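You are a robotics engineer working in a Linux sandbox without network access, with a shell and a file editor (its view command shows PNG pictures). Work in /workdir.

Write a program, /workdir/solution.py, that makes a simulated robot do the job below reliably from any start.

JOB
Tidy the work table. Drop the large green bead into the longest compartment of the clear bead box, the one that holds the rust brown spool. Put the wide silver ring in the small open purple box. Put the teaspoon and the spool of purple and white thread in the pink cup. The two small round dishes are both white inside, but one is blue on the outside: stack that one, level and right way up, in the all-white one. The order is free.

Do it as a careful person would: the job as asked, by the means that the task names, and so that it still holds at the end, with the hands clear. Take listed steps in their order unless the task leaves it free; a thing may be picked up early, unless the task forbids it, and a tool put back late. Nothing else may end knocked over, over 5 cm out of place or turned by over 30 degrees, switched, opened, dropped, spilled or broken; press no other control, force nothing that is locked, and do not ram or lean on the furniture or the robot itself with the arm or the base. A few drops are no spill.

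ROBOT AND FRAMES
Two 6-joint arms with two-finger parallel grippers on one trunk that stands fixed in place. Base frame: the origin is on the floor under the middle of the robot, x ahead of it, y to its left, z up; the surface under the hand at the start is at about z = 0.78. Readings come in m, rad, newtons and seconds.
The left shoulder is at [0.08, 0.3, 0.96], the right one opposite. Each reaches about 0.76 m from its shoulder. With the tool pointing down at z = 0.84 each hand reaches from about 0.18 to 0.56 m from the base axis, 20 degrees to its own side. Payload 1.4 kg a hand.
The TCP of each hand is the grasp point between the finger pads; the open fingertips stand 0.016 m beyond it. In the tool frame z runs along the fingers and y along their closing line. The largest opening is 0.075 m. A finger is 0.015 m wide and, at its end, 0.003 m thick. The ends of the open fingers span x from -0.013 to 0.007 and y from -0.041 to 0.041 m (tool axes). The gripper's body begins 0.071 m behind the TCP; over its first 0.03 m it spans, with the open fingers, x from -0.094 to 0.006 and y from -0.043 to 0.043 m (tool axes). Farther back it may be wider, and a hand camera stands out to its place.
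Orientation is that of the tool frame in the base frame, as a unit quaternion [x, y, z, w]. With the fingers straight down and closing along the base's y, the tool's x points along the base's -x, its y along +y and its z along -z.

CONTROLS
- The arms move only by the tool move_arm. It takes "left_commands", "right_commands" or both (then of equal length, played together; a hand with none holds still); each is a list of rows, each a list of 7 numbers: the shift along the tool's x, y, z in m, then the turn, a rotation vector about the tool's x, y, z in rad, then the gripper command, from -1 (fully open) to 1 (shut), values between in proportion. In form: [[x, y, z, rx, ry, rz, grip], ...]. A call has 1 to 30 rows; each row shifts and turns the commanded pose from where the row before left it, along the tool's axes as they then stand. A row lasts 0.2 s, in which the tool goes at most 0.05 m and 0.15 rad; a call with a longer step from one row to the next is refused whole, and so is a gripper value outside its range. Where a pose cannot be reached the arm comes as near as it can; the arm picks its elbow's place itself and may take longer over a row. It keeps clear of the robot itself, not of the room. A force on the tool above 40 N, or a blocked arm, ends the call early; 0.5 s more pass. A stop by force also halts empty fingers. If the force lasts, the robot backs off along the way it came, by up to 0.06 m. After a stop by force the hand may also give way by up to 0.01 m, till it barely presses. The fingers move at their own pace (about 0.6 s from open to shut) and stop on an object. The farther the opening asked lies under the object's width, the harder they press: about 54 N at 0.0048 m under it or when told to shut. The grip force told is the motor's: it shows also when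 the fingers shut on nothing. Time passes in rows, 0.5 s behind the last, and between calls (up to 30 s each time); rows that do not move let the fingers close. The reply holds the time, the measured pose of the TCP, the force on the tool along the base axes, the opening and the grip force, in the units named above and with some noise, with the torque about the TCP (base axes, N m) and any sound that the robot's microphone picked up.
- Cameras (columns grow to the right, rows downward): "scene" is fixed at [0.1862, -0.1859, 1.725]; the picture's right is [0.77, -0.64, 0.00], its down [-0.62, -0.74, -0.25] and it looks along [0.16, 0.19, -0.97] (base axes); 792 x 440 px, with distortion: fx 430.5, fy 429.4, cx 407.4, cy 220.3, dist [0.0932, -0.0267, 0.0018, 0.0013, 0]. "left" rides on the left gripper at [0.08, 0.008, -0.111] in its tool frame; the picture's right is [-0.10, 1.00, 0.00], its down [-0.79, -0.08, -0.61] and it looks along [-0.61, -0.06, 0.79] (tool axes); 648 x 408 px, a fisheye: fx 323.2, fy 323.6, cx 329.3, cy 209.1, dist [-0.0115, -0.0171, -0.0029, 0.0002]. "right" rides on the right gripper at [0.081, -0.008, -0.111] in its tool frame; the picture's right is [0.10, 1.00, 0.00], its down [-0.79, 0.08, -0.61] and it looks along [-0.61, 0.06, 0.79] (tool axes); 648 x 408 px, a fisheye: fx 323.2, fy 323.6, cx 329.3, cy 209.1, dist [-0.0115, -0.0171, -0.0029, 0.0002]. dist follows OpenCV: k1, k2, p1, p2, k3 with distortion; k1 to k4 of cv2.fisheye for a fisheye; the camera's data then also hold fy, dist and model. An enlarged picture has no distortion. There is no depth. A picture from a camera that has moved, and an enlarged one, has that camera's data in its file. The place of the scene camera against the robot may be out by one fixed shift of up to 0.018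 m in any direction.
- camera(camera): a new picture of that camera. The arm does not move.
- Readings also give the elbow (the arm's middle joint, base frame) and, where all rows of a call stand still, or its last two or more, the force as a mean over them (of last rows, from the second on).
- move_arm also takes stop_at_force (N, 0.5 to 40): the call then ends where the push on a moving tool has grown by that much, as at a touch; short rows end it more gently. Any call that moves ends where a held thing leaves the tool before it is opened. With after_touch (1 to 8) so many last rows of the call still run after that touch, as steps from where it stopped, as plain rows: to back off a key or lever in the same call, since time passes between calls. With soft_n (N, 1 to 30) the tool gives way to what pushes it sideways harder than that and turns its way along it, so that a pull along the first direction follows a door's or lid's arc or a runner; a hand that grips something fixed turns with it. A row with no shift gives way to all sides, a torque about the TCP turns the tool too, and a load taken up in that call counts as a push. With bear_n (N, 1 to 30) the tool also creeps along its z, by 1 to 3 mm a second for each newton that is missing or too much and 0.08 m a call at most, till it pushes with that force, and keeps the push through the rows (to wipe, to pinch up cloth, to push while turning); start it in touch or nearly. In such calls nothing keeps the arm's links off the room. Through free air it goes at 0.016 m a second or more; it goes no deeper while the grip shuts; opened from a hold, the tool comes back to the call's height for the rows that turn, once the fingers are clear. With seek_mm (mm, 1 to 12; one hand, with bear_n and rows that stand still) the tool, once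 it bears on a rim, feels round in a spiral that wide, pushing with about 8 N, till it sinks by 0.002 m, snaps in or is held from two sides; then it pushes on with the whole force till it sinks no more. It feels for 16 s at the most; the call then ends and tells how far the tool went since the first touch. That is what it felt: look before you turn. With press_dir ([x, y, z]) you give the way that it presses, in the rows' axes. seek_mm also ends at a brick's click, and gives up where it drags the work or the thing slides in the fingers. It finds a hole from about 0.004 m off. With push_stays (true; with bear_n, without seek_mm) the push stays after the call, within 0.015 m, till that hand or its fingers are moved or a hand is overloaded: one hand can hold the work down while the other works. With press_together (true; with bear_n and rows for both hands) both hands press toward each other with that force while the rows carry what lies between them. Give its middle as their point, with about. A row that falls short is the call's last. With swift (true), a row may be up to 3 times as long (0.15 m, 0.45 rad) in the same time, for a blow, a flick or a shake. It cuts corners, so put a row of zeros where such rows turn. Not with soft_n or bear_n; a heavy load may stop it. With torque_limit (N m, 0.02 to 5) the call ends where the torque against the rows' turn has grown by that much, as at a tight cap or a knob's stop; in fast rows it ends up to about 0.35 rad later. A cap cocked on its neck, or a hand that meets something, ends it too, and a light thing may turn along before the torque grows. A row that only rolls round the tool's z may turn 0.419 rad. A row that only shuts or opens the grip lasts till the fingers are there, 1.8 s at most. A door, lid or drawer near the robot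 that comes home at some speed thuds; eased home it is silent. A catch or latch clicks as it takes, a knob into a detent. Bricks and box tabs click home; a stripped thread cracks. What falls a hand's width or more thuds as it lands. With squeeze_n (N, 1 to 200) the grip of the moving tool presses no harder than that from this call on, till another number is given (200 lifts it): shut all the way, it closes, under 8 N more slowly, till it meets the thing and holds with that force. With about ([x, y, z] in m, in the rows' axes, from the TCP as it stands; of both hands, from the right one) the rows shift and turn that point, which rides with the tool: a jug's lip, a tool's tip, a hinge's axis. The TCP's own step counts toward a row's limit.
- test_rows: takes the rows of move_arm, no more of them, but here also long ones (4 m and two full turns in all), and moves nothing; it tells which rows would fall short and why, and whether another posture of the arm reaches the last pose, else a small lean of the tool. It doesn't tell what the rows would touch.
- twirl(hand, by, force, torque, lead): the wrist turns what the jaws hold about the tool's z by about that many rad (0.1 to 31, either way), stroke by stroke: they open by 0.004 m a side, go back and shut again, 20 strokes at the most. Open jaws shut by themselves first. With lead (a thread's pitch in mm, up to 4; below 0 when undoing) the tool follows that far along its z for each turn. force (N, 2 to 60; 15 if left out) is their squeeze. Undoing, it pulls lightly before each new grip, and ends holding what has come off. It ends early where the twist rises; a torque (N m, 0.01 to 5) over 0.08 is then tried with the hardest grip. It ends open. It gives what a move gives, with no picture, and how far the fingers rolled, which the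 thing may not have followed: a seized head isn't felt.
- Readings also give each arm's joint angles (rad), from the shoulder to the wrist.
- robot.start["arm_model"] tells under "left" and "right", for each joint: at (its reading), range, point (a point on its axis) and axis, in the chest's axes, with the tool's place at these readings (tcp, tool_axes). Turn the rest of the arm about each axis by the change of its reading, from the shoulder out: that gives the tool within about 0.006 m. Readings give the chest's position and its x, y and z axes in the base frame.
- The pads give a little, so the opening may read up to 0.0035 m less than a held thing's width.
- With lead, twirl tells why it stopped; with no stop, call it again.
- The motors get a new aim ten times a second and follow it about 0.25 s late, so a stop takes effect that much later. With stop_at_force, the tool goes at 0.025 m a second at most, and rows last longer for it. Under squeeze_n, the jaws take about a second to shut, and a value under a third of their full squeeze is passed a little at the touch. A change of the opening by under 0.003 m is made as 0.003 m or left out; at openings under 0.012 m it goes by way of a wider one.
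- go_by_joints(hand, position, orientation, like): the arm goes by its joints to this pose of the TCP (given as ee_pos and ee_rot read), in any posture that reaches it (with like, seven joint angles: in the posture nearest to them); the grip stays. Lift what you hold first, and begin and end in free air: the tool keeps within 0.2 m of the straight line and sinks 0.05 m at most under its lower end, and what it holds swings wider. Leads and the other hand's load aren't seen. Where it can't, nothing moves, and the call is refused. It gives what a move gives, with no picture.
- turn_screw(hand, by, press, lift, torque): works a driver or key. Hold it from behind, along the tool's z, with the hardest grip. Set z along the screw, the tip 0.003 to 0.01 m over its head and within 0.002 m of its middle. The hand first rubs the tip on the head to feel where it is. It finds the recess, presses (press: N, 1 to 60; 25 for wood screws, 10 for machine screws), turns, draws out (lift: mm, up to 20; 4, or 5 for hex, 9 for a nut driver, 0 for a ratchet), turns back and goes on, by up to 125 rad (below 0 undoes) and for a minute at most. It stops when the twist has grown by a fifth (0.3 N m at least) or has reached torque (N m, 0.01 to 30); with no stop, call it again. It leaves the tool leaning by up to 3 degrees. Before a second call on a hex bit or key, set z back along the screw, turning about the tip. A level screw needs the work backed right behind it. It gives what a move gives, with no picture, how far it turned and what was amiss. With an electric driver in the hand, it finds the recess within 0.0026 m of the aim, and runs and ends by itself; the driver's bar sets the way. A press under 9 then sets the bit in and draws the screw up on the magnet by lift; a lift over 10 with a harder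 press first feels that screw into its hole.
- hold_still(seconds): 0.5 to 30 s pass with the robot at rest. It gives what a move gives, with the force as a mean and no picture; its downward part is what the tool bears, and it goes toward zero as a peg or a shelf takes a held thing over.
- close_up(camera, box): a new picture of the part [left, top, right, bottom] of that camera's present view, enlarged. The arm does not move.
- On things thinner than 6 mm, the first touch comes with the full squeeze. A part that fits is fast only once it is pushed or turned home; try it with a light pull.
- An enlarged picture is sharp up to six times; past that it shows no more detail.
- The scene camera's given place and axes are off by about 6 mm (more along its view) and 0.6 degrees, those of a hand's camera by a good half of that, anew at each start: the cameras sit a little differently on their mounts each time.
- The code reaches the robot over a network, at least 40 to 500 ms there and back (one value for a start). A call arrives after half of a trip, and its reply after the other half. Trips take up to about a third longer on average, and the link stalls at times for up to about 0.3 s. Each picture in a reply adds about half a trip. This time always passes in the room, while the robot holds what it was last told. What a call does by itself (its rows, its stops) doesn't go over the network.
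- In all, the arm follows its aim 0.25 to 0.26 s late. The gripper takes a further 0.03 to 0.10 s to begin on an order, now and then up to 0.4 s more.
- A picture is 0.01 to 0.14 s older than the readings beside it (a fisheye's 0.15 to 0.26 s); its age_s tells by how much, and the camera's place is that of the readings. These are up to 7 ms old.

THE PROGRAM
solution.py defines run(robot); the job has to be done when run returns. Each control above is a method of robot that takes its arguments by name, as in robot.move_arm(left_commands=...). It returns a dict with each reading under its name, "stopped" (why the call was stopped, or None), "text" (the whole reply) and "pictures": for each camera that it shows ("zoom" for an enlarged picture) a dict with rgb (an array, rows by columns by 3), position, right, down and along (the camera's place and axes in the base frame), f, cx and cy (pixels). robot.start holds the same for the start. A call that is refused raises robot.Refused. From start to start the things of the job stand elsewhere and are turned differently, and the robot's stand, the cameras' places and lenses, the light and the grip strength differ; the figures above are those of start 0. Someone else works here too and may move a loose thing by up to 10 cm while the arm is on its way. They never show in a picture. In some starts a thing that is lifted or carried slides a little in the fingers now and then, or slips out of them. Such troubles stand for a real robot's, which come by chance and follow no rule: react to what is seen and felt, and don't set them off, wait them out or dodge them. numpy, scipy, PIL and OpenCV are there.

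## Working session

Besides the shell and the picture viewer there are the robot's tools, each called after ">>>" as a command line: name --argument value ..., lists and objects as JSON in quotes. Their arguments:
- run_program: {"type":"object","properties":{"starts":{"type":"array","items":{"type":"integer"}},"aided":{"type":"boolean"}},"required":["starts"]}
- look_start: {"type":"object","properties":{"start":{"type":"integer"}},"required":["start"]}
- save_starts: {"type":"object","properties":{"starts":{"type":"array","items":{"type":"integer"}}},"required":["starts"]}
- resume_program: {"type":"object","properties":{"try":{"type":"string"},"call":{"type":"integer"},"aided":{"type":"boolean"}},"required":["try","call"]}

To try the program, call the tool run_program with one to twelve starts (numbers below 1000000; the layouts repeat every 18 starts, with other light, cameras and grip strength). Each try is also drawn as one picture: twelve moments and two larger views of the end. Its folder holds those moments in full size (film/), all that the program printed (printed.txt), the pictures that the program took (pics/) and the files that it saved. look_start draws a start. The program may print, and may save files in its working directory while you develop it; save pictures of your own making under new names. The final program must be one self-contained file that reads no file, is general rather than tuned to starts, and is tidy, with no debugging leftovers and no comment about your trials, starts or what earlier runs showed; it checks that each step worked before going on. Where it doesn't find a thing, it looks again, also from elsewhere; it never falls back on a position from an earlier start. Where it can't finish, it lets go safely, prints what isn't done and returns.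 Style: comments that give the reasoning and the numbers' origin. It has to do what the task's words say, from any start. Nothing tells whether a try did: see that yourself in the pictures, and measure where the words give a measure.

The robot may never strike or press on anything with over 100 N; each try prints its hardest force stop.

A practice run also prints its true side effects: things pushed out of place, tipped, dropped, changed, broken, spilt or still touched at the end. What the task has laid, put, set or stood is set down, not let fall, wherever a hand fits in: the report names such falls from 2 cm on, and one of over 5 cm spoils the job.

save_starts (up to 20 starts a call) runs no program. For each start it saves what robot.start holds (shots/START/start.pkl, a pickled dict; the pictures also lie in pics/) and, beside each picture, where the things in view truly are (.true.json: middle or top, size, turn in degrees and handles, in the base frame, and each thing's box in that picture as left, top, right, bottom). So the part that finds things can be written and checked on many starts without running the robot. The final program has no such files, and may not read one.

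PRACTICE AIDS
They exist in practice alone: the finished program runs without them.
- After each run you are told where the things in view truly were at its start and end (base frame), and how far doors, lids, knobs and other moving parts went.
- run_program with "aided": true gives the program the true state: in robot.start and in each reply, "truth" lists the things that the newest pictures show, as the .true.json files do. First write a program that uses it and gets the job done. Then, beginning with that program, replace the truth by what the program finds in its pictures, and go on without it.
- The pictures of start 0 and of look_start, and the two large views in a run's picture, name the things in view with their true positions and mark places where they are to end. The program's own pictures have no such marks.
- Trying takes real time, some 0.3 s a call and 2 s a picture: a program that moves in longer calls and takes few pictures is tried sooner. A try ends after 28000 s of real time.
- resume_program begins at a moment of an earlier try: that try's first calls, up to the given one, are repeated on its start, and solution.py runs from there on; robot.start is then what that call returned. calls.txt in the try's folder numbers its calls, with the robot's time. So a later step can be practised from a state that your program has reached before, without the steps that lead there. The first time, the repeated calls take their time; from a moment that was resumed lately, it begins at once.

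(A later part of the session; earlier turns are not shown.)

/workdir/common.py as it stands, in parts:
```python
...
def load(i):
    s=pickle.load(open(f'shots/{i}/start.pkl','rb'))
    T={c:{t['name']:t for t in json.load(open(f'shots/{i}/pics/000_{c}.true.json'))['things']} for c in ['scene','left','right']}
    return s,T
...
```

```bash
cd /workdir && cat src/b_view.py && cat common.py mont.py t2.py && cat src/k0.py
```

```text
# ------------------------------------------------------------------ seeing

def camera_pose(kin, angles, zeros, mount, given_position, given_axes):
    """True place and axes (right, down, along as columns) of a hand camera."""
    read_tcp, read_axes = kin.pose(angles)
    tcp, axes = kin.pose(angles + zeros)
    back = np.swapaxes(read_axes, -1, -2)
    position = tcp + apply(axes, apply(back, given_position - read_tcp) + mount[3:])
    return position, axes @ turn(mount[:3]) @ back @ given_axes


class View:
    """One picture of a hand's fisheye camera, with the place it was taken from."""

    def __init__(self, arm, picture):
        self.arm, self.rgb = arm, picture["rgb"]
        self.focal = np.array([picture["f"], picture["fy"]])
        self.middle = np.array([picture["cx"], picture["cy"]])
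        self.lens = np.append(picture["dist"][::-1], 1.0)
        self.given = (np.array(picture["position"]),
                      np.array([picture["right"], picture["down"], picture["along"]]).T)
        self.angles, self.opening = arm.read_angles, arm.opening
        self.play = np.zeros(6)     # what the joints' backlash adds in this one picture
        self.place()

    def place(self):
        """Work out the true poses by what is known of the arm's errors now."""
        zeros = self.arm.zeros + self.play
        self.position, self.axes = camera_pose(self.arm.kin, self.angles, zeros, self.arm.mount, *self.given)
        self.tcp, self.tool = self.arm.kin.pose(self.angles + zeros)
        self.clear = self.clear_of_hand()

    def pixels(self, points):
        return self.pixels_of_rays((points - self.position) @ self.axes)

    def pixels_of_rays(self, rays):
        side = np.hypot(rays[..., 0], rays[..., 1]) + 1e-9
        angle = np.minimum(np.arctan2(side, rays[..., 2]), 1.5)
        scale = angle * np.polyval(self.lens, angle ** 2) / side
        return self.middle + self.focal * rays[..., :2] * scale[..., None]

    def rays(self, pixels):
        """Unit rays through pixels, in the camera's axes."""
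        flat = (pixels - self.middle) / self.focal
        size = np.linalg.norm(flat, axis=-1, keepdims=True) + 1e-9
        angle = size
        for _ in range(6):
            angle = size / np.polyval(self.lens, angle ** 2)
        return np.concatenate([flat / size * np.sin(angle), np.cos(angle)], -1)

    def on_plane(self, pixels, height):
        return meet_plane(self.position, self.rays(pixels) @ self.axes.T, height)

    def from_tool(self, points):
        return self.tcp + points @ self.tool.T

    def clear_of_hand(self):
        """The pixels that show neither the hand itself nor the lens's black corners."""
        rows, columns = self.rgb.shape[:2]
        clear = np.zeros((rows, columns), np.uint8)
        cv2.circle(clear, tuple(map(int, self.middle)), int(self.focal[0]), 1, -1)
        depths = np.linspace(TIP, -0.062, 9)
        parts = [finger_points(self.opening, side, depths[k:k + 2]) for side in (-1, 1) for k in range(8)]
        parts += [np.stack(grid([-0.097, 0.008], [y, y + 0.025], [-0.055, -0.08, -0.1, -0.15]), -1)
                  for y in np.arange(-0.075, 0.07, 0.025)]
        for part in parts:
            outline = cv2.convexHull(self.pixels(self.from_tool(part)).astype(np.int32))
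            cv2.fillConvexPoly(clear, outline, 0)
        return cv2.erode(clear, np.ones((7, 7), np.uint8)) > 0

    def sample(self, image, points):
        """The values of an image of this view where these points (a 2-D array of them) show."""
        return cv2.remap(image, self.pixels(points).astype(np.float32), None, cv2.INTER_LINEAR)

    def sees(self, points):
        return self.sample(self.clear.astype(np.float32), points) > 0.99


def meet_plane(origin, rays, height):
    return origin + rays * ((height - origin[..., 2]) / np.minimum(rays[..., 2], -0.05))[..., None]


def plane_points(low, high, step, height):
    """A level grid of points; its first index runs along x, its second along y."""
    x, y = np.meshgrid(np.arange(low[0], high[0], step), np.arange(low[1], high[1], step), indexing="ij")
    return np.stack([x, y, np.full_like(x, height)], -1)


# ------------------------------------------------------------------ calibrating

REACH_LOW, REACH_HIGH = (0.15, -0.6), (0.9, 0.6)    # the part of the table within reach


def fingertip_pixels(views):
    """Where the two open fingertips show. They stay put and dark in all pictures
    of a hand while what lies behind them changes."""
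    view = views[0]
    image = np.percentile([v.rgb.max(2) for v in views], 70, axis=0).astype(np.float32)
    tips = []
    for expected in view.pixels(view.from_tool(TIP_MARKS)):
        # The mount's error of some 3 mm moves a tip by up to 25 pixels.
        corner = np.round(expected).astype(int) - 30
        patch = cv2.resize(image[corner[1]:corner[1] + 70, corner[0]:corner[0] + 60], None,
                           fx=4, fy=4, interpolation=cv2.INTER_CUBIC)
        dark = patch < (np.median(patch[:30]) + np.percentile(patch[-30:], 10)) / 2
        _, labels, stats, _ = cv2.connectedComponentsWithStats(dark.astype(np.uint8))
        rows, columns = np.nonzero(labels == 1 + np.argmax(stats[1:, cv2.CC_STAT_AREA]))
        end = rows < rows.min() + 10
        tips.append(corner + (np.array([columns[end].mean(), rows.min() - 0.5]) - 1.5) / 4)
    return np.array(tips)


# The corners of the open fingertips that stand highest in the picture.
TIP_MARKS = np.array([[FINGER_FRONT, y, TIP] for y in (-0.0392, 0.0392)])


def grain_map(view, points):
    """The table's fine pattern as seen from above, evened in contrast, and where it is usable."""
    grey = view.sample(np.log(view.rgb.mean(2, dtype=np.float32) + 10), points)
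    fine = cv2.GaussianBlur(grey, (0, 0), 0.8) - cv2.GaussianBlur(grey, (0, 0), 5)
    fine /= np.sqrt(cv2.GaussianBlur(fine ** 2, (0, 0), 8) + 1e-5)
    away = points - view.position
    steep = np.linalg.norm(away, axis=-1) < -1.9 * away[..., 2]     # seen from 32 degrees up or more
    return fine, view.sees(points) & steep


def match_grain(views, step, search):
    """Find the same patches of table in pairs of views. Returns for each match the
    two views' numbers, the two rays, and whether the patch is of the knitted mat."""
    points = plane_points(REACH_LOW, REACH_HIGH, step, TABLE)
    half, room = int(0.021 / step), int(search / step)
    maps = [grain_map(view, points) for view in views]
    window = (2 * half, 2 * half)
    wood = [cv2.blur(v.sample(v.wood, points), window) > 0.9 for v in views]
    mat = [cv2.blur(v.sample(v.mat, points), window) > 0.8 for v in views]
    whole = [cv2.erode(seen.astype(np.uint8), np.ones(window, np.uint8)) > 0 for _, seen in maps]
    spots = np.zeros(points.shape[:2], bool)
    edge = half + room
    spots[edge:-edge:half, edge:-edge:half] = True
    matches = []
    for a, b in itertools.combinations(range(len(views)), 2):
        both = np.argwhere(spots & whole[a] & whole[b] & (wood[a] | mat[a]))
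        for i, j in both[::len(both) // 40 + 1]:
            fit = cv2.matchTemplate(maps[b][0][i - edge:i + edge, j - edge:j + edge],
                                    maps[a][0][i - half:i + half, j - half:j + half], cv2.TM_CCOEFF_NORMED)
            _, best, _, (column, row) = cv2.minMaxLoc(fit)
            if best > 0.55 and 0 < row < 2 * room and 0 < column < 2 * room:
                shift = [row - room + peak_offset(fit[row - 1:row + 2, column]),
                         column - room + peak_offset(fit[row, column - 1:column + 2]), 0]
                matches.append([a, b, *unit((points[i, j] - views[a].position) @ views[a].axes),
                                *unit((points[i, j] + step * np.array(shift) - views[b].position) @ views[b].axes),
                                mat[a][i, j]])
    return np.array(matches).reshape(-1, 9)


def peak_offset(three):
    return 0.5 * (three[0] - three[2]) / min(three[0] - 2 * three[1] + three[2], -1e-6)


def calibrate(arms, views):
    """Fit the joints' zeros and the cameras' mounts so that all views agree on the
    table's pattern and the fingertips show where they are."""
    own = [[k for k, view in enumerate(views) if view.arm is arm] for arm in arms]
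    tips = [fingertip_pixels([views[k] for k in ks]) for ks in own]
    angles = np.array([view.angles for view in views])
    given = [np.array([view.given[k] for view in views]) for k in (0, 1)]
    # Expected sizes of the unknowns, from the task's figures: per arm six zeros and
    # the mount's turn and shift; the mat's thickness; per view the joints' play.
    spread = np.concatenate([np.tile([0.05] * 6 + [0.006] * 3 + [0.004] * 3, 2), [0.004],
                             np.tile([0.002, 0.002, 0.002, 0.005, 0.005, 0.005], len(views))])

    def unpack(x):
        x = x * spread
        return x[:24].reshape(2, 2, 6), x[24], x[25:].reshape(-1, 6)

    def misfit(x, matches, noise):
        errors, mat, play = unpack(x)
        position, axes, tip_misses = np.zeros((len(views), 3)), np.zeros((len(views), 3, 3)), []
        for arm, (zeros, mount), ks, seen in zip(arms, errors, own, tips):
            position[ks], axes[ks] = camera_pose(arm.kin, angles[ks], zeros + play[ks], mount,
                                                 given[0][ks], given[1][ks])
            tcp, tool = arm.kin.pose(angles[ks] + zeros + play[ks])
            marks = (tcp[:, None] + TIP_MARKS @ np.swapaxes(tool, 1, 2) - position[ks, None]) @ axes[ks]
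            tip_misses.append((views[ks[0]].pixels_of_rays(marks.mean(0)) - seen).ravel() / 0.3)
        a, b = matches[:, :2].astype(int).T
        height = TABLE + mat * matches[:, 8]
        gap = (meet_plane(position[a], apply(axes[a], matches[:, 2:5]), height)
               - meet_plane(position[b], apply(axes[b], matches[:, 5:8]), height))[:, :2] / noise
        size = (gap ** 2).sum(1, keepdims=True) + 1e-9
        # Wrong matches weigh little; neighbouring patches overlap, so each counts half.
        return np.concatenate([(0.5 * gap * np.sqrt(np.log1p(size) / size)).ravel(), *tip_misses, x])

    x = np.zeros(len(spread))
    for step, search, noises in ((0.002, 0.05, (0.015, 0.004)), (0.002, 0.02, (0.002,)), (0.001, 0.005, (0.0007,))):
        matches = match_grain(views, step, search)
        for noise in noises:
            x = least_squares(misfit, x, args=(matches, noise), max_nfev=12, ftol=1e-4).x
        errors, _, play = unpack(x)
        for arm, (zeros, mount) in zip(arms, errors):
            arm.zeros, arm.mount = zeros, mount
        for view, own_play in zip(views, play):
            view.play = own_play
            view.place()
    gaps = np.linalg.norm(misfit(x, matches, 0.0007)[:2 * len(matches)].reshape(-1, 2), axis=1)
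    return int((gaps < 0.5).sum())


import pickle, json, numpy as np, cv2
def load(i):
    s=pickle.load(open(f'shots/{i}/start.pkl','rb'))
    T={c:{t['name']:t for t in json.load(open(f'shots/{i}/pics/000_{c}.true.json'))['things']} for c in ['scene','left','right']}
    return s,T
def Rof(p): return np.array([p['right'],p['down'],p['along']],float)
def proj(p,X,R=None,pos=None):
    R=Rof(p) if R is None else R; pos=np.array(p['position']) if pos is None else pos
    c=(np.atleast_2d(X)-pos)@R.T
    fy=p.get('fy',p['f'])
    if p.get('model')=='fisheye':
        r=np.hypot(c[:,0],c[:,1]); th=np.arctan2(r,c[:,2]); k=p['dist']
        d=th*(1+k[0]*th**2+k[1]*th**4+k[2]*th**6+k[3]*th**8)/np.maximum(r,1e-9)
        x,y=c[:,0]*d,c[:,1]*d
    else:
        x,y=c[:,0]/c[:,2],c[:,1]/c[:,2]
        if 'dist' in p and p['dist'] is not None:
            k1,k2,p1,p2,k3=p['dist']; r2=x*x+y*y; g=1+k1*r2+k2*r2*r2+k3*r2**3
            x,y=x*g+2*p1*x*y+p2*(r2+2*x*x),y*g+p1*(r2+2*y*y)+2*p2*x*y
    return np.c_[p['cx']+p['f']*x,p['cy']+fy*y]
import sys, cv2, numpy as np
def mont(files, cols, out, scale=1.0, labels=None):
    ims=[cv2.imread(f) if isinstance(f,str) else f for f in files]
    ims=[cv2.resize(i,None,fx=scale,fy=scale,interpolation=cv2.INTER_AREA if scale<1 else cv2.INTER_CUBIC) if scale!=1 else i.copy() for i in ims]
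    h=max(i.shape[0] for i in ims); w=max(i.shape[1] for i in ims)
    rows=(len(ims)+cols-1)//cols
    M=np.zeros((rows*h,cols*w,3),np.uint8)
    for k,i in enumerate(ims):
        r,c=divmod(k,cols)
        M[r*h:r*h+i.shape[0],c*w:c*w+i.shape[1]]=i
        if labels: cv2.putText(M,str(labels[k]),(c*w+4,r*h+18),0,0.55,(0,255,255),2)
    cv2.imwrite(out,M)
if __name__=='__main__':
    mont(sys.argv[4:],int(sys.argv[2]),sys.argv[1],float(sys.argv[3]),[f.split('/')[-1][:-4] for f in sys.argv[4:]])
import pickle,numpy as np
exec(open('src/a_base.py').read()); exec(open('src/b_view.py').read())
class Fake:
    def __init__(s,st): s.start=st
s=pickle.load(open('shots/0/start.pkl','rb')); rd=dict(s)
L=Arm(Fake(s),'left',rd); R=Arm(Fake(s),'right',rd)
for A in (L,R):
    k=A.kin; print(k.base,k.neck,k.upper,k.fore,k.link,k.bend,k.hub_to_tcp)
for l in pickle.load(open('runs/004_start10/log.pkl','rb')):
    if l[1]!='scene' and l[0] in('cup','dishA','rollB'):
        A=L if l[1]=='left' else R; rd.update(l[3]); p,Rr=A.pose
        print((p-l[3][l[1]+'_ee_pos']).round(4),turn_between(Rr,Rotation.from_quat(l[3][l[1]+'_ee_rot']).as_matrix()).round(3),(A.kin.solve(p,Rr)-A.angles).round(4))
S=[(0.30,0.30,1.00,0,0,0),(0.30,0.15,1.00,-15,5,0),(0.42,0.13,1.02,-10,20,0),(0.45,0.30,1.02,10,20,0),(0.54,0.15,1.02,-10,35,0),
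   (0.66,0.13,0.99,-15,50,90),(0.66,0.13,0.99,-15,50,-90),(0.50,0.08,1.0,-25,25,-90),(0.48,0.08,1.0,-25,25,90),(0.42,0.1,0.98,60,-40,0),(0.42,0.1,0.98,-100,40,0),(0.42,0.3,0.95,-110,0,0),(0.42,0.3,0.95,90,0,0)]
for x,y,z,h,t,r in S:
    Rr=tool_axes(rad(h),rad(t),rad(r)); q=L.kin.solve(np.array([x,y,z]),Rr); print((x,y,z,h,t,r),q.round(2),L.slack(q).round(2),(np.array([x,y,z])+Rr@[0.08,0,-0.111]).round(2))
import numpy as np, pickle, time, cv2
from scipy.spatial.transform import Rotation as Rot
UP=np.array([0,0,1.0])
def unit(v): v=np.asarray(v,float); return v/np.linalg.norm(v)
def rotv(v): return Rot.from_rotvec(v).as_matrix()
def wrap(a): return (a+np.pi)%(2*np.pi)-np.pi
def tool(yaw=0,tilt=0,roll=0):
    """yaw: heading of -x tool; tilt>0: fingers lean to the heading (camera low)"""
    return rotv([0,0,yaw])@rotv([0,-tilt,0])@np.diag([-1.,1,-1])@rotv([0,0,roll])
class Kin:
    def __init__(s,m,chest):
        idx=[0,1,3,4,5,6]
        s.q0=np.array(m['at'])[idx]; s.lim=np.array(m['range'])[idx]
        s.pt=np.array(m['point'])[idx]+chest; s.ax=np.array([unit(m['axis'][i]) for i in idx])
        s.p0=np.array(m['tcp'])+chest; s.R0=Rot.from_matrix(np.array(m['tool_axes']).T).as_matrix()
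    def fk(s,q,jac=False):
        R=np.eye(3); t=np.zeros(3); P=[];A=[]
        for i in range(6):
            P.append(R@s.pt[i]+t); A.append(R@s.ax[i])
            Ri=rotv(s.ax[i]*(q[i]-s.q0[i])); t=t+R@(s.pt[i]-Ri@s.pt[i]); R=R@Ri
        p=R@s.p0+t
        if jac: return p,R@s.R0,np.array([np.r_[np.cross(a,p-c),a] for a,c in zip(A,P)]).T
        return p,R@s.R0
    def ik(s,p,R,q=None):
        q=s.q0.copy() if q is None else q.copy()
        for k in range(200):
            a,B,J=s.fk(q,True); e=np.r_[p-a,Rot.from_matrix(R@B.T).as_rotvec()]
            if np.abs(e).max()<1e-5: return q
            d=np.linalg.solve(J.T@J+1e-4*np.eye(6),J.T@e); d*=min(1,0.3/np.abs(d).max())
            q=np.clip(q+d,s.lim[:,0]+.01,s.lim[:,1]-.01)
        return None
class Arm:
    def __init__(s,robot,side,st):
        s.robot=robot; s.side=side; s.st=st; s.kin=Kin(robot.start['arm_model'][side],np.array(robot.start['chest position'])); s.grip=-1
    @property
    def p(s): return np.array(s.st['r'][s.side+'_ee_pos'])
    @property
    def R(s): return Rot.from_quat(s.st['r'][s.side+'_ee_rot']).as_matrix()
    @property
    def q(s): return np.array(s.st['r'][s.side+'_joint angles'])[[0,1,3,4,5,6]]
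    def play(s,poses,start=None,**kw):
        p,R=start or (s.p,s.R); rows=[]
        for a,B in poses:
            n=int(max(1,np.ceil(np.linalg.norm(a-p)/0.04),np.ceil(Rot.from_matrix(R.T@B).magnitude()/0.14)))
            w=Rot.from_matrix(R.T@B).as_rotvec()/n; d=(a-p)/n
            for k in range(n):
                rows.append([*map(float,R.T@d),*map(float,w),s.grip]); R=R@rotv(w)
            p=a
        for k in range(0,len(rows),30):
            s.st['r']=r=s.robot.move_arm(**{s.side+'_commands':rows[k:k+30]},**kw)
            if r['stopped']: print('STOP',r['stopped']); break
    def line(s,p,R=None,**kw): s.play([(np.array(p,float),s.R if R is None else R)],**kw)
    def joint(s,p,R):
        q=s.kin.ik(np.array(p,float),R,s.q)
        if q is None: print('no ik',p); return False
        n=int(np.ceil(np.abs(q-s.q).max()/0.08))+1; q0=s.q
        s.play([s.kin.fk(q0+(q-q0)*k/n) for k in range(1,n+1)],s.kin.fk(q0))
        print('joint',np.round(q,2),'err',np.round((s.p-p)*1000,1),np.round(np.degrees(Rot.from_matrix(s.R@R.T).as_rotvec()),1),'fk',np.round((s.kin.fk(s.q)[0]-s.p)*1000,1),'F',s.st['r'][s.side+'_ft_force'])
        return True
    def setgrip(s,g,**kw):
        s.grip=g; s.st['r']=s.robot.move_arm(**{s.side+'_commands':[[0,0,0,0,0,0,g]]},**kw)
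def proj(p,X):
    c=(np.atleast_2d(X)-p['position'])@np.array([p['right'],p['down'],p['along']]).T
    fy=p.get('fy',p['f'])
    if p.get('model')=='fisheye':
        r=np.hypot(c[:,0],c[:,1]); th=np.arctan2(r,c[:,2]); k=p['dist']
        d=th*(1+k[0]*th**2+k[1]*th**4+k[2]*th**6+k[3]*th**8)/np.maximum(r,1e-9)
        x,y=c[:,0]*d,c[:,1]*d
    else:
        x,y=c[:,0]/c[:,2],c[:,1]/c[:,2]
        if 'dist' in p:
            k1,k2,p1,p2,k3=p['dist']; r2=x*x+y*y; g=1+k1*r2+k2*r2*r2+k3*r2**3
            x,y=x*g+2*p1*x*y+p2*(r2+2*x*x),y*g+p1*(r2+2*y*y)+2*p2*x*y
    return np.c_[p['cx']+p['f']*x,p['cy']+fy*y]
LOG=[]
def zoom(robot,st,cam,X,rad,tag):
    if cam=='scene': p=robot.start['pictures']['scene']
    else:
        r=robot.camera(camera=cam); p=r['pictures'][cam]; LOG.append((tag+'_full',cam,p,{k:v for k,v in st['r'].items() if k!='pictures'},r.get('truth')))
    u,v=proj(p,X)[0]; w=p['f']*rad/np.linalg.norm(np.array(X)-p['position'])
    H,W=p['rgb'].shape[:2]
    try: r=robot.close_up(camera=cam,box=[int(max(0,u-w)),int(max(0,v-w)),int(min(W,u+w)),int(min(H,v+w))])
    except robot.Refused as e: print('refused',tag,e); return
    LOG.append((tag,cam,r['pictures']['zoom'],{k:v for k,v in st['r'].items() if k!='pictures'},r.get('truth')))
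```

View /workdir/start0/pics/000_scene.png

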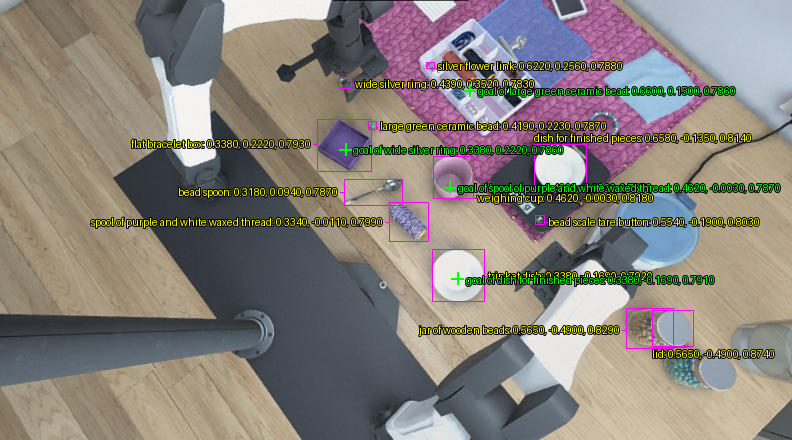

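```bash
cd /workdir && ls runs/* | head -60; cat shots/0/pics/000_scene.true.json | head -60; python3 -c "
import json
for c in ['scene','left','right']:
    d=json.load(open(f'shots/0/pics/000_{c}.true.json'))
    for t in d['things']: print(c,t)
" | head -60
```

```text
runs/002_start0:
calls.txt
film
film.png
pics
printed.txt
solution.py

runs/003_start15:
calls.txt
film
film.png
log.pkl
pics
printed.txt
solution.py

runs/004_start10:
calls.txt
film
film.png
log.pkl
pics
printed.txt
solution.py

runs/004_start15:
calls.txt
film
film.png
log.pkl
pics
printed.txt
solution.py

runs/004_start2:
calls.txt
film
film.png
log.pkl
pics
printed.txt
solution.py
{"time_s": 0.0, "things": [{"name": "large green ceramic bead", "centre": [0.419, 0.223, 0.787], "size": [0.018, 0.018, 0.014], "yaw": -47.0, "tilt": 0, "foot_top_z": [0.78, 0.794], "box": [368, 121, 376, 129]}, {"name": "long cell of the bead box", "top": [0.66, 0.15, 0.786], "size": [0.23, 0.04], "yaw": -90.0}, {"name": "wide silver ring", "centre": [0.439, 0.352, 0.783], "size": [0.029, 0.028, 0.006], "yaw": 33.0, "tilt": 0, "foot_top_z": [0.78, 0.786], "box": [339, 77, 351, 88]}, {"name": "flat bracelet box", "centre": [0.338, 0.222, 0.793], "size": [0.086, 0.086, 0.026], "yaw": -162.0, "tilt": 0, "foot_top_z": [0.78, 0.806], "box": [317, 119, 371, 171]}, {"name": "bead spoon", "centre": [0.318, 0.094, 0.787], "size": [0.14, 0.029, 0.014], "yaw": -19.0, "tilt": 0, "foot_top_z": [0.78, 0.794], "handles": [[0.3, 0.1, 0.787]], "box": [344, 179, 402, 205]}, {"name": "weighing cup", "centre": [0.462, -0.003, 0.818], "size": [0.084, 0.082, 0.075], "yaw": -85.0, "tilt": 0, "foot_top_z": [0.78, 0.855], "box": [433, 156, 473, 198]}, {"name": "spool of purple and white waxed thread", "centre": [0.334, -0.011, 0.799], "size": [0.091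, 0.038, 0.038], "yaw": 95.0, "tilt": 0, "foot_top_z": [0.78, 0.818], "box": [389, 202, 428, 241]}, {"name": "dish for finished pieces", "centre": [0.658, -0.135, 0.814], "size": [0.11, 0.11, 0.024], "yaw": -90.0, "tilt": 0, "foot_top_z": [0.802, 0.826], "box": [534, 144, 586, 192]}, {"name": "trinket dish", "centre": [0.338, -0.169, 0.792], "size": [0.11, 0.11, 0.024], "yaw": -166.0, "tilt": 0, "foot_top_z": [0.78, 0.804], "box": [432, 249, 484, 301]}, {"name": "start key of the ultrasonic cleaner", "centre": [0.583, -0.34, 0.831], "handles": [[0.583, -0.34, 0.832]], "moves": "slides", "axis": [0.0, 0.0, -1.0], "now": -0.0, "shut_open": [0.0, 0.002]}, {"name": "bead scale tare button", "centre": [0.554, -0.19, 0.803], "handles": [[0.554, -0.19, 0.805]], "moves": "slides", "axis": [0.0, 0.0, -1.0], "now": -0.0, "shut_open": [0.0, 0.002], "box": [535, 215, 544, 224]}, {"name": "silver flower link", "centre": [0.609, 0.249, 0.789], "size": [0.02, 0.014, 0.001], "yaw": -114.0, "tilt": 9, "foot_top_z": [0.787, 0.791]}, {"name": "silver flower link", "centre": [0.608, 0.235, 0.787], "size": [0.02, 0.014, 0.001], "yaw": -48.0, "tilt": 0, "foot_top_z": [0.786, 0.787]}, {"name": "silver flower link", "centre": [0.622, 0.256, 0.788], "size": [0.02, 0.014, 0.001], "yaw": -42.0, "tilt": 12, "foot_top_z": [0.786, 0.791], "box": [426, 62, 434, 68]}, {"name": "lid", "centre": [0.565, -0.49, 0.874], "size": [0.061, 0.061, 0.015], "yaw": -90.0, "tilt": 0, "foot_top_z": [0.866, 0.881], "box": [652, 310, 693, 346]}, {"name": "jar of wooden beads", "centre": [0.565, -0.49, 0.829], "size": [0.072, 0.072, 0.098], "yaw": -90.0, "tilt": 0, "foot_top_z": [0.78, 0.878], "box": [626, 308, 673, 348]}]}scene {'name': 'large green ceramic bead', 'centre': [0.419, 0.223, 0.787], 'size': [0.018, 0.018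, 0.014], 'yaw': -47.0, 'tilt': 0, 'foot_top_z': [0.78, 0.794], 'box': [368, 121, 376, 129]}
scene {'name': 'long cell of the bead box', 'top': [0.66, 0.15, 0.786], 'size': [0.23, 0.04], 'yaw': -90.0}
scene {'name': 'wide silver ring', 'centre': [0.439, 0.352, 0.783], 'size': [0.029, 0.028, 0.006], 'yaw': 33.0, 'tilt': 0, 'foot_top_z': [0.78, 0.786], 'box': [339, 77, 351, 88]}
scene {'name': 'flat bracelet box', 'centre': [0.338, 0.222, 0.793], 'size': [0.086, 0.086, 0.026], 'yaw': -162.0, 'tilt': 0, 'foot_top_z': [0.78, 0.806], 'box': [317, 119, 371, 171]}
scene {'name': 'bead spoon', 'centre': [0.318, 0.094, 0.787], 'size': [0.14, 0.029, 0.014], 'yaw': -19.0, 'tilt': 0, 'foot_top_z': [0.78, 0.794], 'handles': [[0.3, 0.1, 0.787]], 'box': [344, 179, 402, 205]}
scene {'name': 'weighing cup', 'centre': [0.462, -0.003, 0.818], 'size': [0.084, 0.082, 0.075], 'yaw': -85.0, 'tilt': 0, 'foot_top_z': [0.78, 0.855], 'box': [433, 156, 473, 198]}
scene {'name': 'spool of purple and white waxed thread', 'centre': [0.334, -0.011, 0.799], 'size': [0.091, 0.038, 0.038], 'yaw': 95.0, 'tilt': 0, 'foot_top_z': [0.78, 0.818], 'box': [389, 202, 428, 241]}
scene {'name': 'dish for finished pieces', 'centre': [0.658, -0.135, 0.814], 'size': [0.11, 0.11, 0.024], 'yaw': -90.0, 'tilt': 0, 'foot_top_z': [0.802, 0.826], 'box': [534, 144, 586, 192]}
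scene {'name': 'trinket dish', 'centre': [0.338, -0.169, 0.792], 'size': [0.11, 0.11, 0.024], 'yaw': -166.0, 'tilt': 0, 'foot_top_z': [0.78, 0.804], 'box': [432, 249, 484, 301]}
scene {'name': 'start key of the ultrasonic cleaner', 'centre': [0.583, -0.34, 0.831], 'handles': [[0.583, -0.34, 0.832]], 'moves': 'slides', 'axis': [0.0, 0.0, -1.0], 'now': -0.0, 'shut_open': [0.0, 0.002]}
scene {'name': 'bead scale tare button', 'centre': [0.554, -0.19, 0.803], 'handles': [[0.554, -0.19, 0.805]], 'moves': 'slides', 'axis': [0.0, 0.0, -1.0], 'now': -0.0, 'shut_open': [0.0, 0.002], 'box': [535, 215, 544, 224]}
scene {'name': 'silver flower link', 'centre': [0.609, 0.249, 0.789], 'size': [0.02, 0.014, 0.001], 'yaw': -114.0, 'tilt': 9, 'foot_top_z': [0.787, 0.791]}
scene {'name': 'silver flower link', 'centre': [0.608, 0.235, 0.787], 'size': [0.02, 0.014, 0.001], 'yaw': -48.0, 'tilt': 0, 'foot_top_z': [0.786, 0.787]}
scene {'name': 'silver flower link', 'centre': [0.622, 0.256, 0.788], 'size': [0.02, 0.014, 0.001], 'yaw': -42.0, 'tilt': 12, 'foot_top_z': [0.786, 0.791], 'box': [426, 62, 434, 68]}
scene {'name': 'lid', 'centre': [0.565, -0.49, 0.874], 'size': [0.061, 0.061, 0.015], 'yaw': -90.0, 'tilt': 0, 'foot_top_z': [0.866, 0.881], 'box': [652, 310, 693, 346]}
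scene {'name': 'jar of wooden beads', 'centre': [0.565, -0.49, 0.829], 'size': [0.072, 0.072, 0.098], 'yaw': -90.0, 'tilt': 0, 'foot_top_z': [0.78, 0.878], 'box': [626, 308, 673, 348]}
left {'name': 'large green ceramic bead', 'centre': [0.419, 0.223, 0.787], 'size': [0.018, 0.018, 0.014], 'yaw': -47.0, 'tilt': 0, 'foot_top_z': [0.78, 0.794], 'box': [215, 141, 242, 168]}
left {'name': 'long cell of the bead box', 'top': [0.66, 0.15, 0.786], 'size': [0.23, 0.04], 'yaw': -90.0}
left {'name': 'wide silver ring', 'centre': [0.439, 0.352, 0.783], 'size': [0.029, 0.028, 0.006], 'yaw': 33.0, 'tilt': 0, 'foot_top_z': [0.78, 0.786], 'box': [384, 135, 421, 170]}
left {'name': 'flat bracelet box', 'centre': [0.338, 0.222, 0.793], 'size': [0.086, 0.086, 0.026], 'yaw': -162.0, 'tilt': 0, 'foot_top_z': [0.78, 0.806], 'box': [91, -47, 293, 151]}
left {'name': 'bead spoon', 'centre': [0.318, 0.094, 0.787], 'size': [0.14, 0.029, 0.014], 'yaw': -19.0, 'tilt': 0, 'foot_top_z': [0.78, 0.794], 'handles': [[0.3, 0.1, 0.787]], 'box': [23, -26, 123, 164]}
left {'name': 'weighing cup', 'centre': [0.462, -0.003, 0.818], 'size': [0.084, 0.082, 0.075], 'yaw': -85.0, 'tilt': 0, 'foot_top_z': [0.78, 0.855], 'box': [12, 201, 97, 306]}
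left {'name': 'spool of purple and white waxed thread', 'centre': [0.334, -0.011, 0.799], 'size': [0.091, 0.038, 0.038], 'yaw': 95.0, 'tilt': 0, 'foot_top_z': [0.78, 0.818], 'box': [-18, 95, 44, 171]}
left {'name': 'dish for finished pieces', 'centre': [0.658, -0.135, 0.814], 'size': [0.11, 0.11, 0.024], 'yaw': -90.0, 'tilt': 0, 'foot_top_z': [0.802, 0.826], 'box': [54, 311, 113, 360]}
left {'name': 'trinket dish', 'centre': [0.338, -0.169, 0.792], 'size': [0.11, 0.11, 0.024], 'yaw': -166.0, 'tilt': 0, 'foot_top_z': [0.78, 0.804], 'box': [-19, 156, -10, 207]}
left {'name': 'start key of the ultrasonic cleaner', 'centre': [0.583, -0.34, 0.831], 'handles': [[0.583, -0.34, 0.832]], 'moves': 'slides', 'axis': [0.0, 0.0, -1.0], 'now': -0.0, 'shut_open': [0.0, 0.002], 'box': [3, 301, 10, 309]}
left {'name': 'bead scale tare button', 'centre': [0.554, -0.19, 0.803], 'handles': [[0.554, -0.19, 0.805]], 'moves': 'slides', 'axis': [0.0, 0.0, -1.0], 'now': -0.0, 'shut_open': [0.0, 0.002], 'box': [30, 283, 38, 292]}
left {'name': 'silver flower link', 'centre': [0.609, 0.249, 0.789], 'size': [0.02, 0.014, 0.001], 'yaw': -114.0, 'tilt': 9, 'foot_top_z': [0.787, 0.791], 'box': [300, 299, 317, 308]}
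left {'name': 'silver flower link', 'centre': [0.608, 0.235, 0.787], 'size': [0.02, 0.014, 0.001], 'yaw': -48.0, 'tilt': 0, 'foot_top_z': [0.786, 0.787], 'box': [289, 299, 301, 307]}
left {'name': 'silver flower link', 'centre': [0.622, 0.256, 0.788], 'size': [0.02, 0.014, 0.001], 'yaw': -42.0, 'tilt': 12, 'foot_top_z': [0.786, 0.791], 'box': [310, 304, 322, 314]}
left {'name': 'lid', 'centre': [0.565, -0.49, 0.874], 'size': [0.061, 0.061, 0.015], 'yaw': -90.0, 'tilt': 0, 'foot_top_z': [0.866, 0.881]}
left {'name': 'jar of wooden beads', 'centre': [0.565, -0.49, 0.829], 'size': [0.072, 0.072, 0.098], 'yaw': -90.0, 'tilt': 0, 'foot_top_z': [0.78, 0.878], 'box': [-16, 268, 3, 314]}
right {'name': 'large green ceramic bead', 'centre': [0.419, 0.223, 0.787], 'size': [0.018, 0.018, 0.014], 'yaw': -47.0, 'tilt': 0, 'foot_top_z': [0.78, 0.794], 'box': [663, 211, 671, 224]}
right {'name': 'long cell of the bead box', 'top': [0.66, 0.15, 0.786], 'size': [0.23, 0.04], 'yaw': -90.0}
right {'name': 'wide silver ring', 'centre': [0.439, 0.352, 0.783], 'size': [0.029, 0.028, 0.006], 'yaw': 33.0, 'tilt': 0, 'foot_top_z': [0.78, 0.786], 'box': [676, 231, 678, 238]}
right {'name': 'flat bracelet box', 'centre': [0.338, 0.222, 0.793], 'size': [0.086, 0.086, 0.026], 'yaw': -162.0, 'tilt': 0, 'foot_top_z': [0.78, 0.806], 'box': [665, 167, 678, 209]}
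right {'name': 'bead spoon', 'centre': [0.318, 0.094, 0.787], 'size': [0.14, 0.029, 0.014], 'yaw': -19.0, 'tilt': 0, 'foot_top_z': [0.78, 0.794], 'handles': [[0.3, 0.1, 0.787]], 'box': [635, 114, 678, 189]}
right {'name': 'weighing cup', 'centre': [0.462, -0.003, 0.818], 'size': [0.084, 0.082, 0.075], 'yaw': -85.0, 'tilt': 0, 'foot_top_z': [0.78, 0.855], 'box': [555, 203, 640, 307]}
right {'name': 'spool of purple and white waxed thread', 'centre': [0.334, -0.011, 0.799], 'size': [0.091, 0.038, 0.038], 'yaw': 95.0, 'tilt': 0, 'foot_top_z': [0.78, 0.818], 'box': [598, 99, 667, 164]}
right {'name': 'dish for finished pieces', 'centre': [0.658, -0.135, 0.814], 'size': [0.11, 0.11, 0.024], 'yaw': -90.0, 'tilt': 0, 'foot_top_z': [0.802, 0.826]}
right {'name': 'trinket dish', 'centre': [0.338, -0.169, 0.792], 'size': [0.11, 0.11, 0.024], 'yaw': -166.0, 'tilt': 0, 'foot_top_z': [0.78, 0.804], 'box': [444, -11, 599, 163]}
right {'name': 'start key of the ultrasonic cleaner', 'centre': [0.583, -0.34, 0.831], 'handles': [[0.583, -0.34, 0.832]], 'moves': 'slides', 'axis': [0.0, 0.0, -1.0], 'now': -0.0, 'shut_open': [0.0, 0.002]}
right {'name': 'bead scale tare button', 'centre': [0.554, -0.19, 0.803], 'handles': [[0.554, -0.19, 0.805]], 'moves': 'slides', 'axis': [0.0, 0.0, -1.0], 'now': -0.0, 'shut_open': [0.0, 0.002]}
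right {'name': 'silver flower link', 'centre': [0.609, 0.249, 0.789], 'size': [0.02, 0.014, 0.001], 'yaw': -114.0, 'tilt': 9, 'foot_top_z': [0.787, 0.791], 'box': [613, 299, 618, 306]}
right {'name': 'silver flower link', 'centre': [0.608, 0.235, 0.787], 'size': [0.02, 0.014, 0.001], 'yaw': -48.0, 'tilt': 0, 'foot_top_z': [0.786, 0.787], 'box': [608, 298, 616, 305]}
right {'name': 'silver flower link', 'centre': [0.622, 0.256, 0.788], 'size': [0.02, 0.014, 0.001], 'yaw': -42.0, 'tilt': 12, 'foot_top_z': [0.786, 0.791]}
right {'name': 'lid', 'centre': [0.565, -0.49, 0.874], 'size': [0.061, 0.061, 0.015], 'yaw': -90.0, 'tilt': 0, 'foot_top_z': [0.866, 0.881], 'box': [75, 285, 136, 342]}
right {'name': 'jar of wooden beads', 'centre': [0.565, -0.49, 0.829], 'size': [0.072, 0.072, 0.098], 'yaw': -90.0, 'tilt': 0, 'foot_top_z': [0.78, 0.878], 'box': [81, 224, 167, 310]}
```

```bash
cd /workdir && python3 -c "
from common import *
N={'large green ceramic bead':'bead','wide silver ring':'ring','flat bracelet box':'box','long cell of the bead box':'cell','bead spoon':'spoon','weighing cup':'cup','spool of purple and white waxed thread':'spool','dish for finished pieces':'blue','trinket dish':'white'}
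for i in range(18):
    s,T=load(i); t={}
    for c in T: t.update(T[c])
    print(i,' '.join('%s(%.2f,%.2f%s)'%(v,*(t[k].get('centre') or t[k]['top'])[:2],(',%d'%t[k]['yaw']) if v in('box','spoon','spool','cell') else '') for k,v in N.items() if k in t))
"
python3 mont.py v/a.png 3 1 runs/004_start10/pics/*left.png runs/004_start10/pics/*right.png; ls runs/004_start10/pics
```

```text
0 bead(0.42,0.22) ring(0.44,0.35) box(0.34,0.22,-162) cell(0.66,0.15,-90) spoon(0.32,0.09,-19) cup(0.46,-0.00) spool(0.33,-0.01,95) blue(0.66,-0.14) white(0.34,-0.17)
1 bead(0.44,0.05) ring(0.46,0.28) box(0.37,0.21,-48) cell(0.66,0.10,-90) spoon(0.31,0.06,5) cup(0.44,-0.02) spool(0.33,-0.04,86) blue(0.66,-0.18) white(0.39,-0.23)
2 bead(0.49,0.20) ring(0.43,0.17) box(0.43,0.27,1) cell(0.76,0.10,-90) spoon(0.40,-0.08,-110) cup(0.57,0.03) spool(0.52,-0.12,48) blue(0.76,-0.18) white(0.47,-0.30)
3 bead(0.52,0.17) ring(0.46,0.31) box(0.39,0.19,83) cell(0.71,0.05,-90) spoon(0.40,0.01,-178) cup(0.51,-0.09) spool(0.41,-0.14,104) blue(0.71,-0.23) white(0.45,-0.39)
4 bead(0.38,0.10) ring(0.34,0.23) box(0.42,0.22,-177) cell(0.66,0.10,-90) spoon(0.29,0.06,58) cup(0.45,-0.06) spool(0.30,-0.08,-116) blue(0.66,-0.18) white(0.34,-0.27)
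5 bead(0.54,0.16) ring(0.54,0.29) box(0.38,0.33,102) cell(0.71,0.15,-90) spoon(0.39,0.09,-43) cup(0.50,-0.07) spool(0.35,-0.16,84) blue(0.71,-0.14) white(0.53,-0.33)
6 bead(0.50,0.17) ring(0.43,0.30) box(0.38,0.18,6) cell(0.66,0.10,-90) spoon(0.33,-0.03,-121) cup(0.46,-0.04) spool(0.34,-0.20,-16) blue(0.66,-0.18) white(0.34,-0.36)
7 bead(0.59,0.14) ring(0.52,0.29) box(0.50,0.21,108) cell(0.76,0.20,-90) spoon(0.36,0.23,94) cup(0.42,0.04) spool(0.54,-0.05,-37) blue(0.76,-0.09) white(0.50,-0.23)
8 bead(0.46,0.15) ring(0.45,0.29) box(0.37,0.17,-30) cell(0.71,0.05,-90) spoon(0.45,-0.01,-157) cup(0.46,-0.18) spool(0.32,-0.10,-86) blue(0.71,-0.23) white(0.45,-0.35)
9 bead(0.53,0.31) ring(0.48,0.30) box(0.42,0.22,0) cell(0.71,0.15,-90) spoon(0.36,0.09,31) cup(0.49,-0.04) spool(0.37,-0.09,100) blue(0.71,-0.14) white(0.42,-0.24)
10 bead(0.44,0.18) ring(0.40,0.14) box(0.50,0.07,99) cell(0.71,0.05,-90) spoon(0.34,-0.06,59) cup(0.51,-0.15) spool(0.35,-0.20,20) blue(0.71,-0.23) white(0.47,-0.34)
11 bead(0.43,0.18) ring(0.33,0.35) box(0.28,0.10,-178) cell(0.66,0.15,-90) spoon(0.44,0.05,130) cup(0.41,-0.14) spool(0.30,-0.07,179) blue(0.66,-0.14) white(0.41,-0.30)
12 bead(0.45,0.17) ring(0.32,0.25) box(0.35,0.17,62) cell(0.61,0.10,-90) spoon(0.37,0.06,-171) cup(0.41,-0.09) spool(0.28,-0.03,144) blue(0.61,-0.18) white(0.37,-0.38)
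13 bead(0.59,0.04) ring(0.58,0.33) box(0.43,0.16,172) cell(0.76,0.10,-90) spoon(0.44,0.06,-20) cup(0.49,-0.12) spool(0.40,-0.02,-176) blue(0.76,-0.18) white(0.46,-0.29)
14 bead(0.49,0.26) ring(0.48,0.34) box(0.37,0.24,-141) cell(0.71,0.10,-90) spoon(0.33,0.06,-116) cup(0.50,-0.02) spool(0.34,-0.16,-157) blue(0.71,-0.18) white(0.41,-0.34)
15 bead(0.51,0.07) ring(0.38,0.31) box(0.40,0.22,94) cell(0.71,0.10,-90) spoon(0.47,0.10,-90) cup(0.39,0.01) spool(0.42,-0.13,178) blue(0.71,-0.18) white(0.37,-0.34)
16 bead(0.38,-0.02) ring(0.32,0.17) box(0.24,0.18,-98) cell(0.61,0.05,-90) spoon(0.23,0.01,84) cup(0.37,-0.10) spool(0.26,-0.12,135) blue(0.61,-0.23) white(0.26,-0.26)
17 bead(0.56,0.21) ring(0.51,0.23) box(0.41,0.16,103) cell(0.76,0.10,-90) spoon(0.42,0.07,180) cup(0.46,-0.02) spool(0.46,-0.13,87) blue(0.76,-0.18) white(0.47,-0.33)
000_left.json
000_left.png
000_right.json
000_right.png
000_scene.json
000_scene.png
007_scene.json
007_scene.png
008_zoom.json
008_zoom.png
009_zoom.json
009_zoom.png
010_zoom.json
010_zoom.png
011_zoom.json
011_zoom.png
012_zoom.json
012_zoom.png
013_zoom.json
013_zoom.png
016_left.json
016_left.png
018_left.json
018_left.png
020_left.json
020_left.png
022_left.json
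022_left.png
025_left.json
025_left.png
027_left.json
027_left.png
029_left.json
029_left.png
032_left.json
032_left.png
036_left.json
036_left.png
039_left.json
039_left.png
041_left.json
041_left.png
044_left.json
044_left.png
048_left.json
048_left.png
051_left.json
051_left.png
055_right.json
055_right.png
058_right.json
058_right.png
060_right.json
060_right.png
062_right.json
062_right.png
064_right.json
064_right.png
067_right.json
067_right.png
069_right.json
069_right.png
072_right.json
072_right.png
076_right.json
076_right.png
079_right.json
079_right.png
081_right.json
081_right.png
084_right.json
084_right.png
086_right.json
086_right.png
090_right.json
090_right.png
093_right.json
093_right.png
```

```bash
cd /workdir && cd runs/004_start10/pics && python3 ../../../mont.py ../../../v/a.png 3 1 016_left.png 020_left.png 025_left.png 029_left.png 036_left.png 048_left.png 055_right.png 064_right.png 076_right.png 081_right.png 090_right.png 093_right.png
```

```text
(no output)
```

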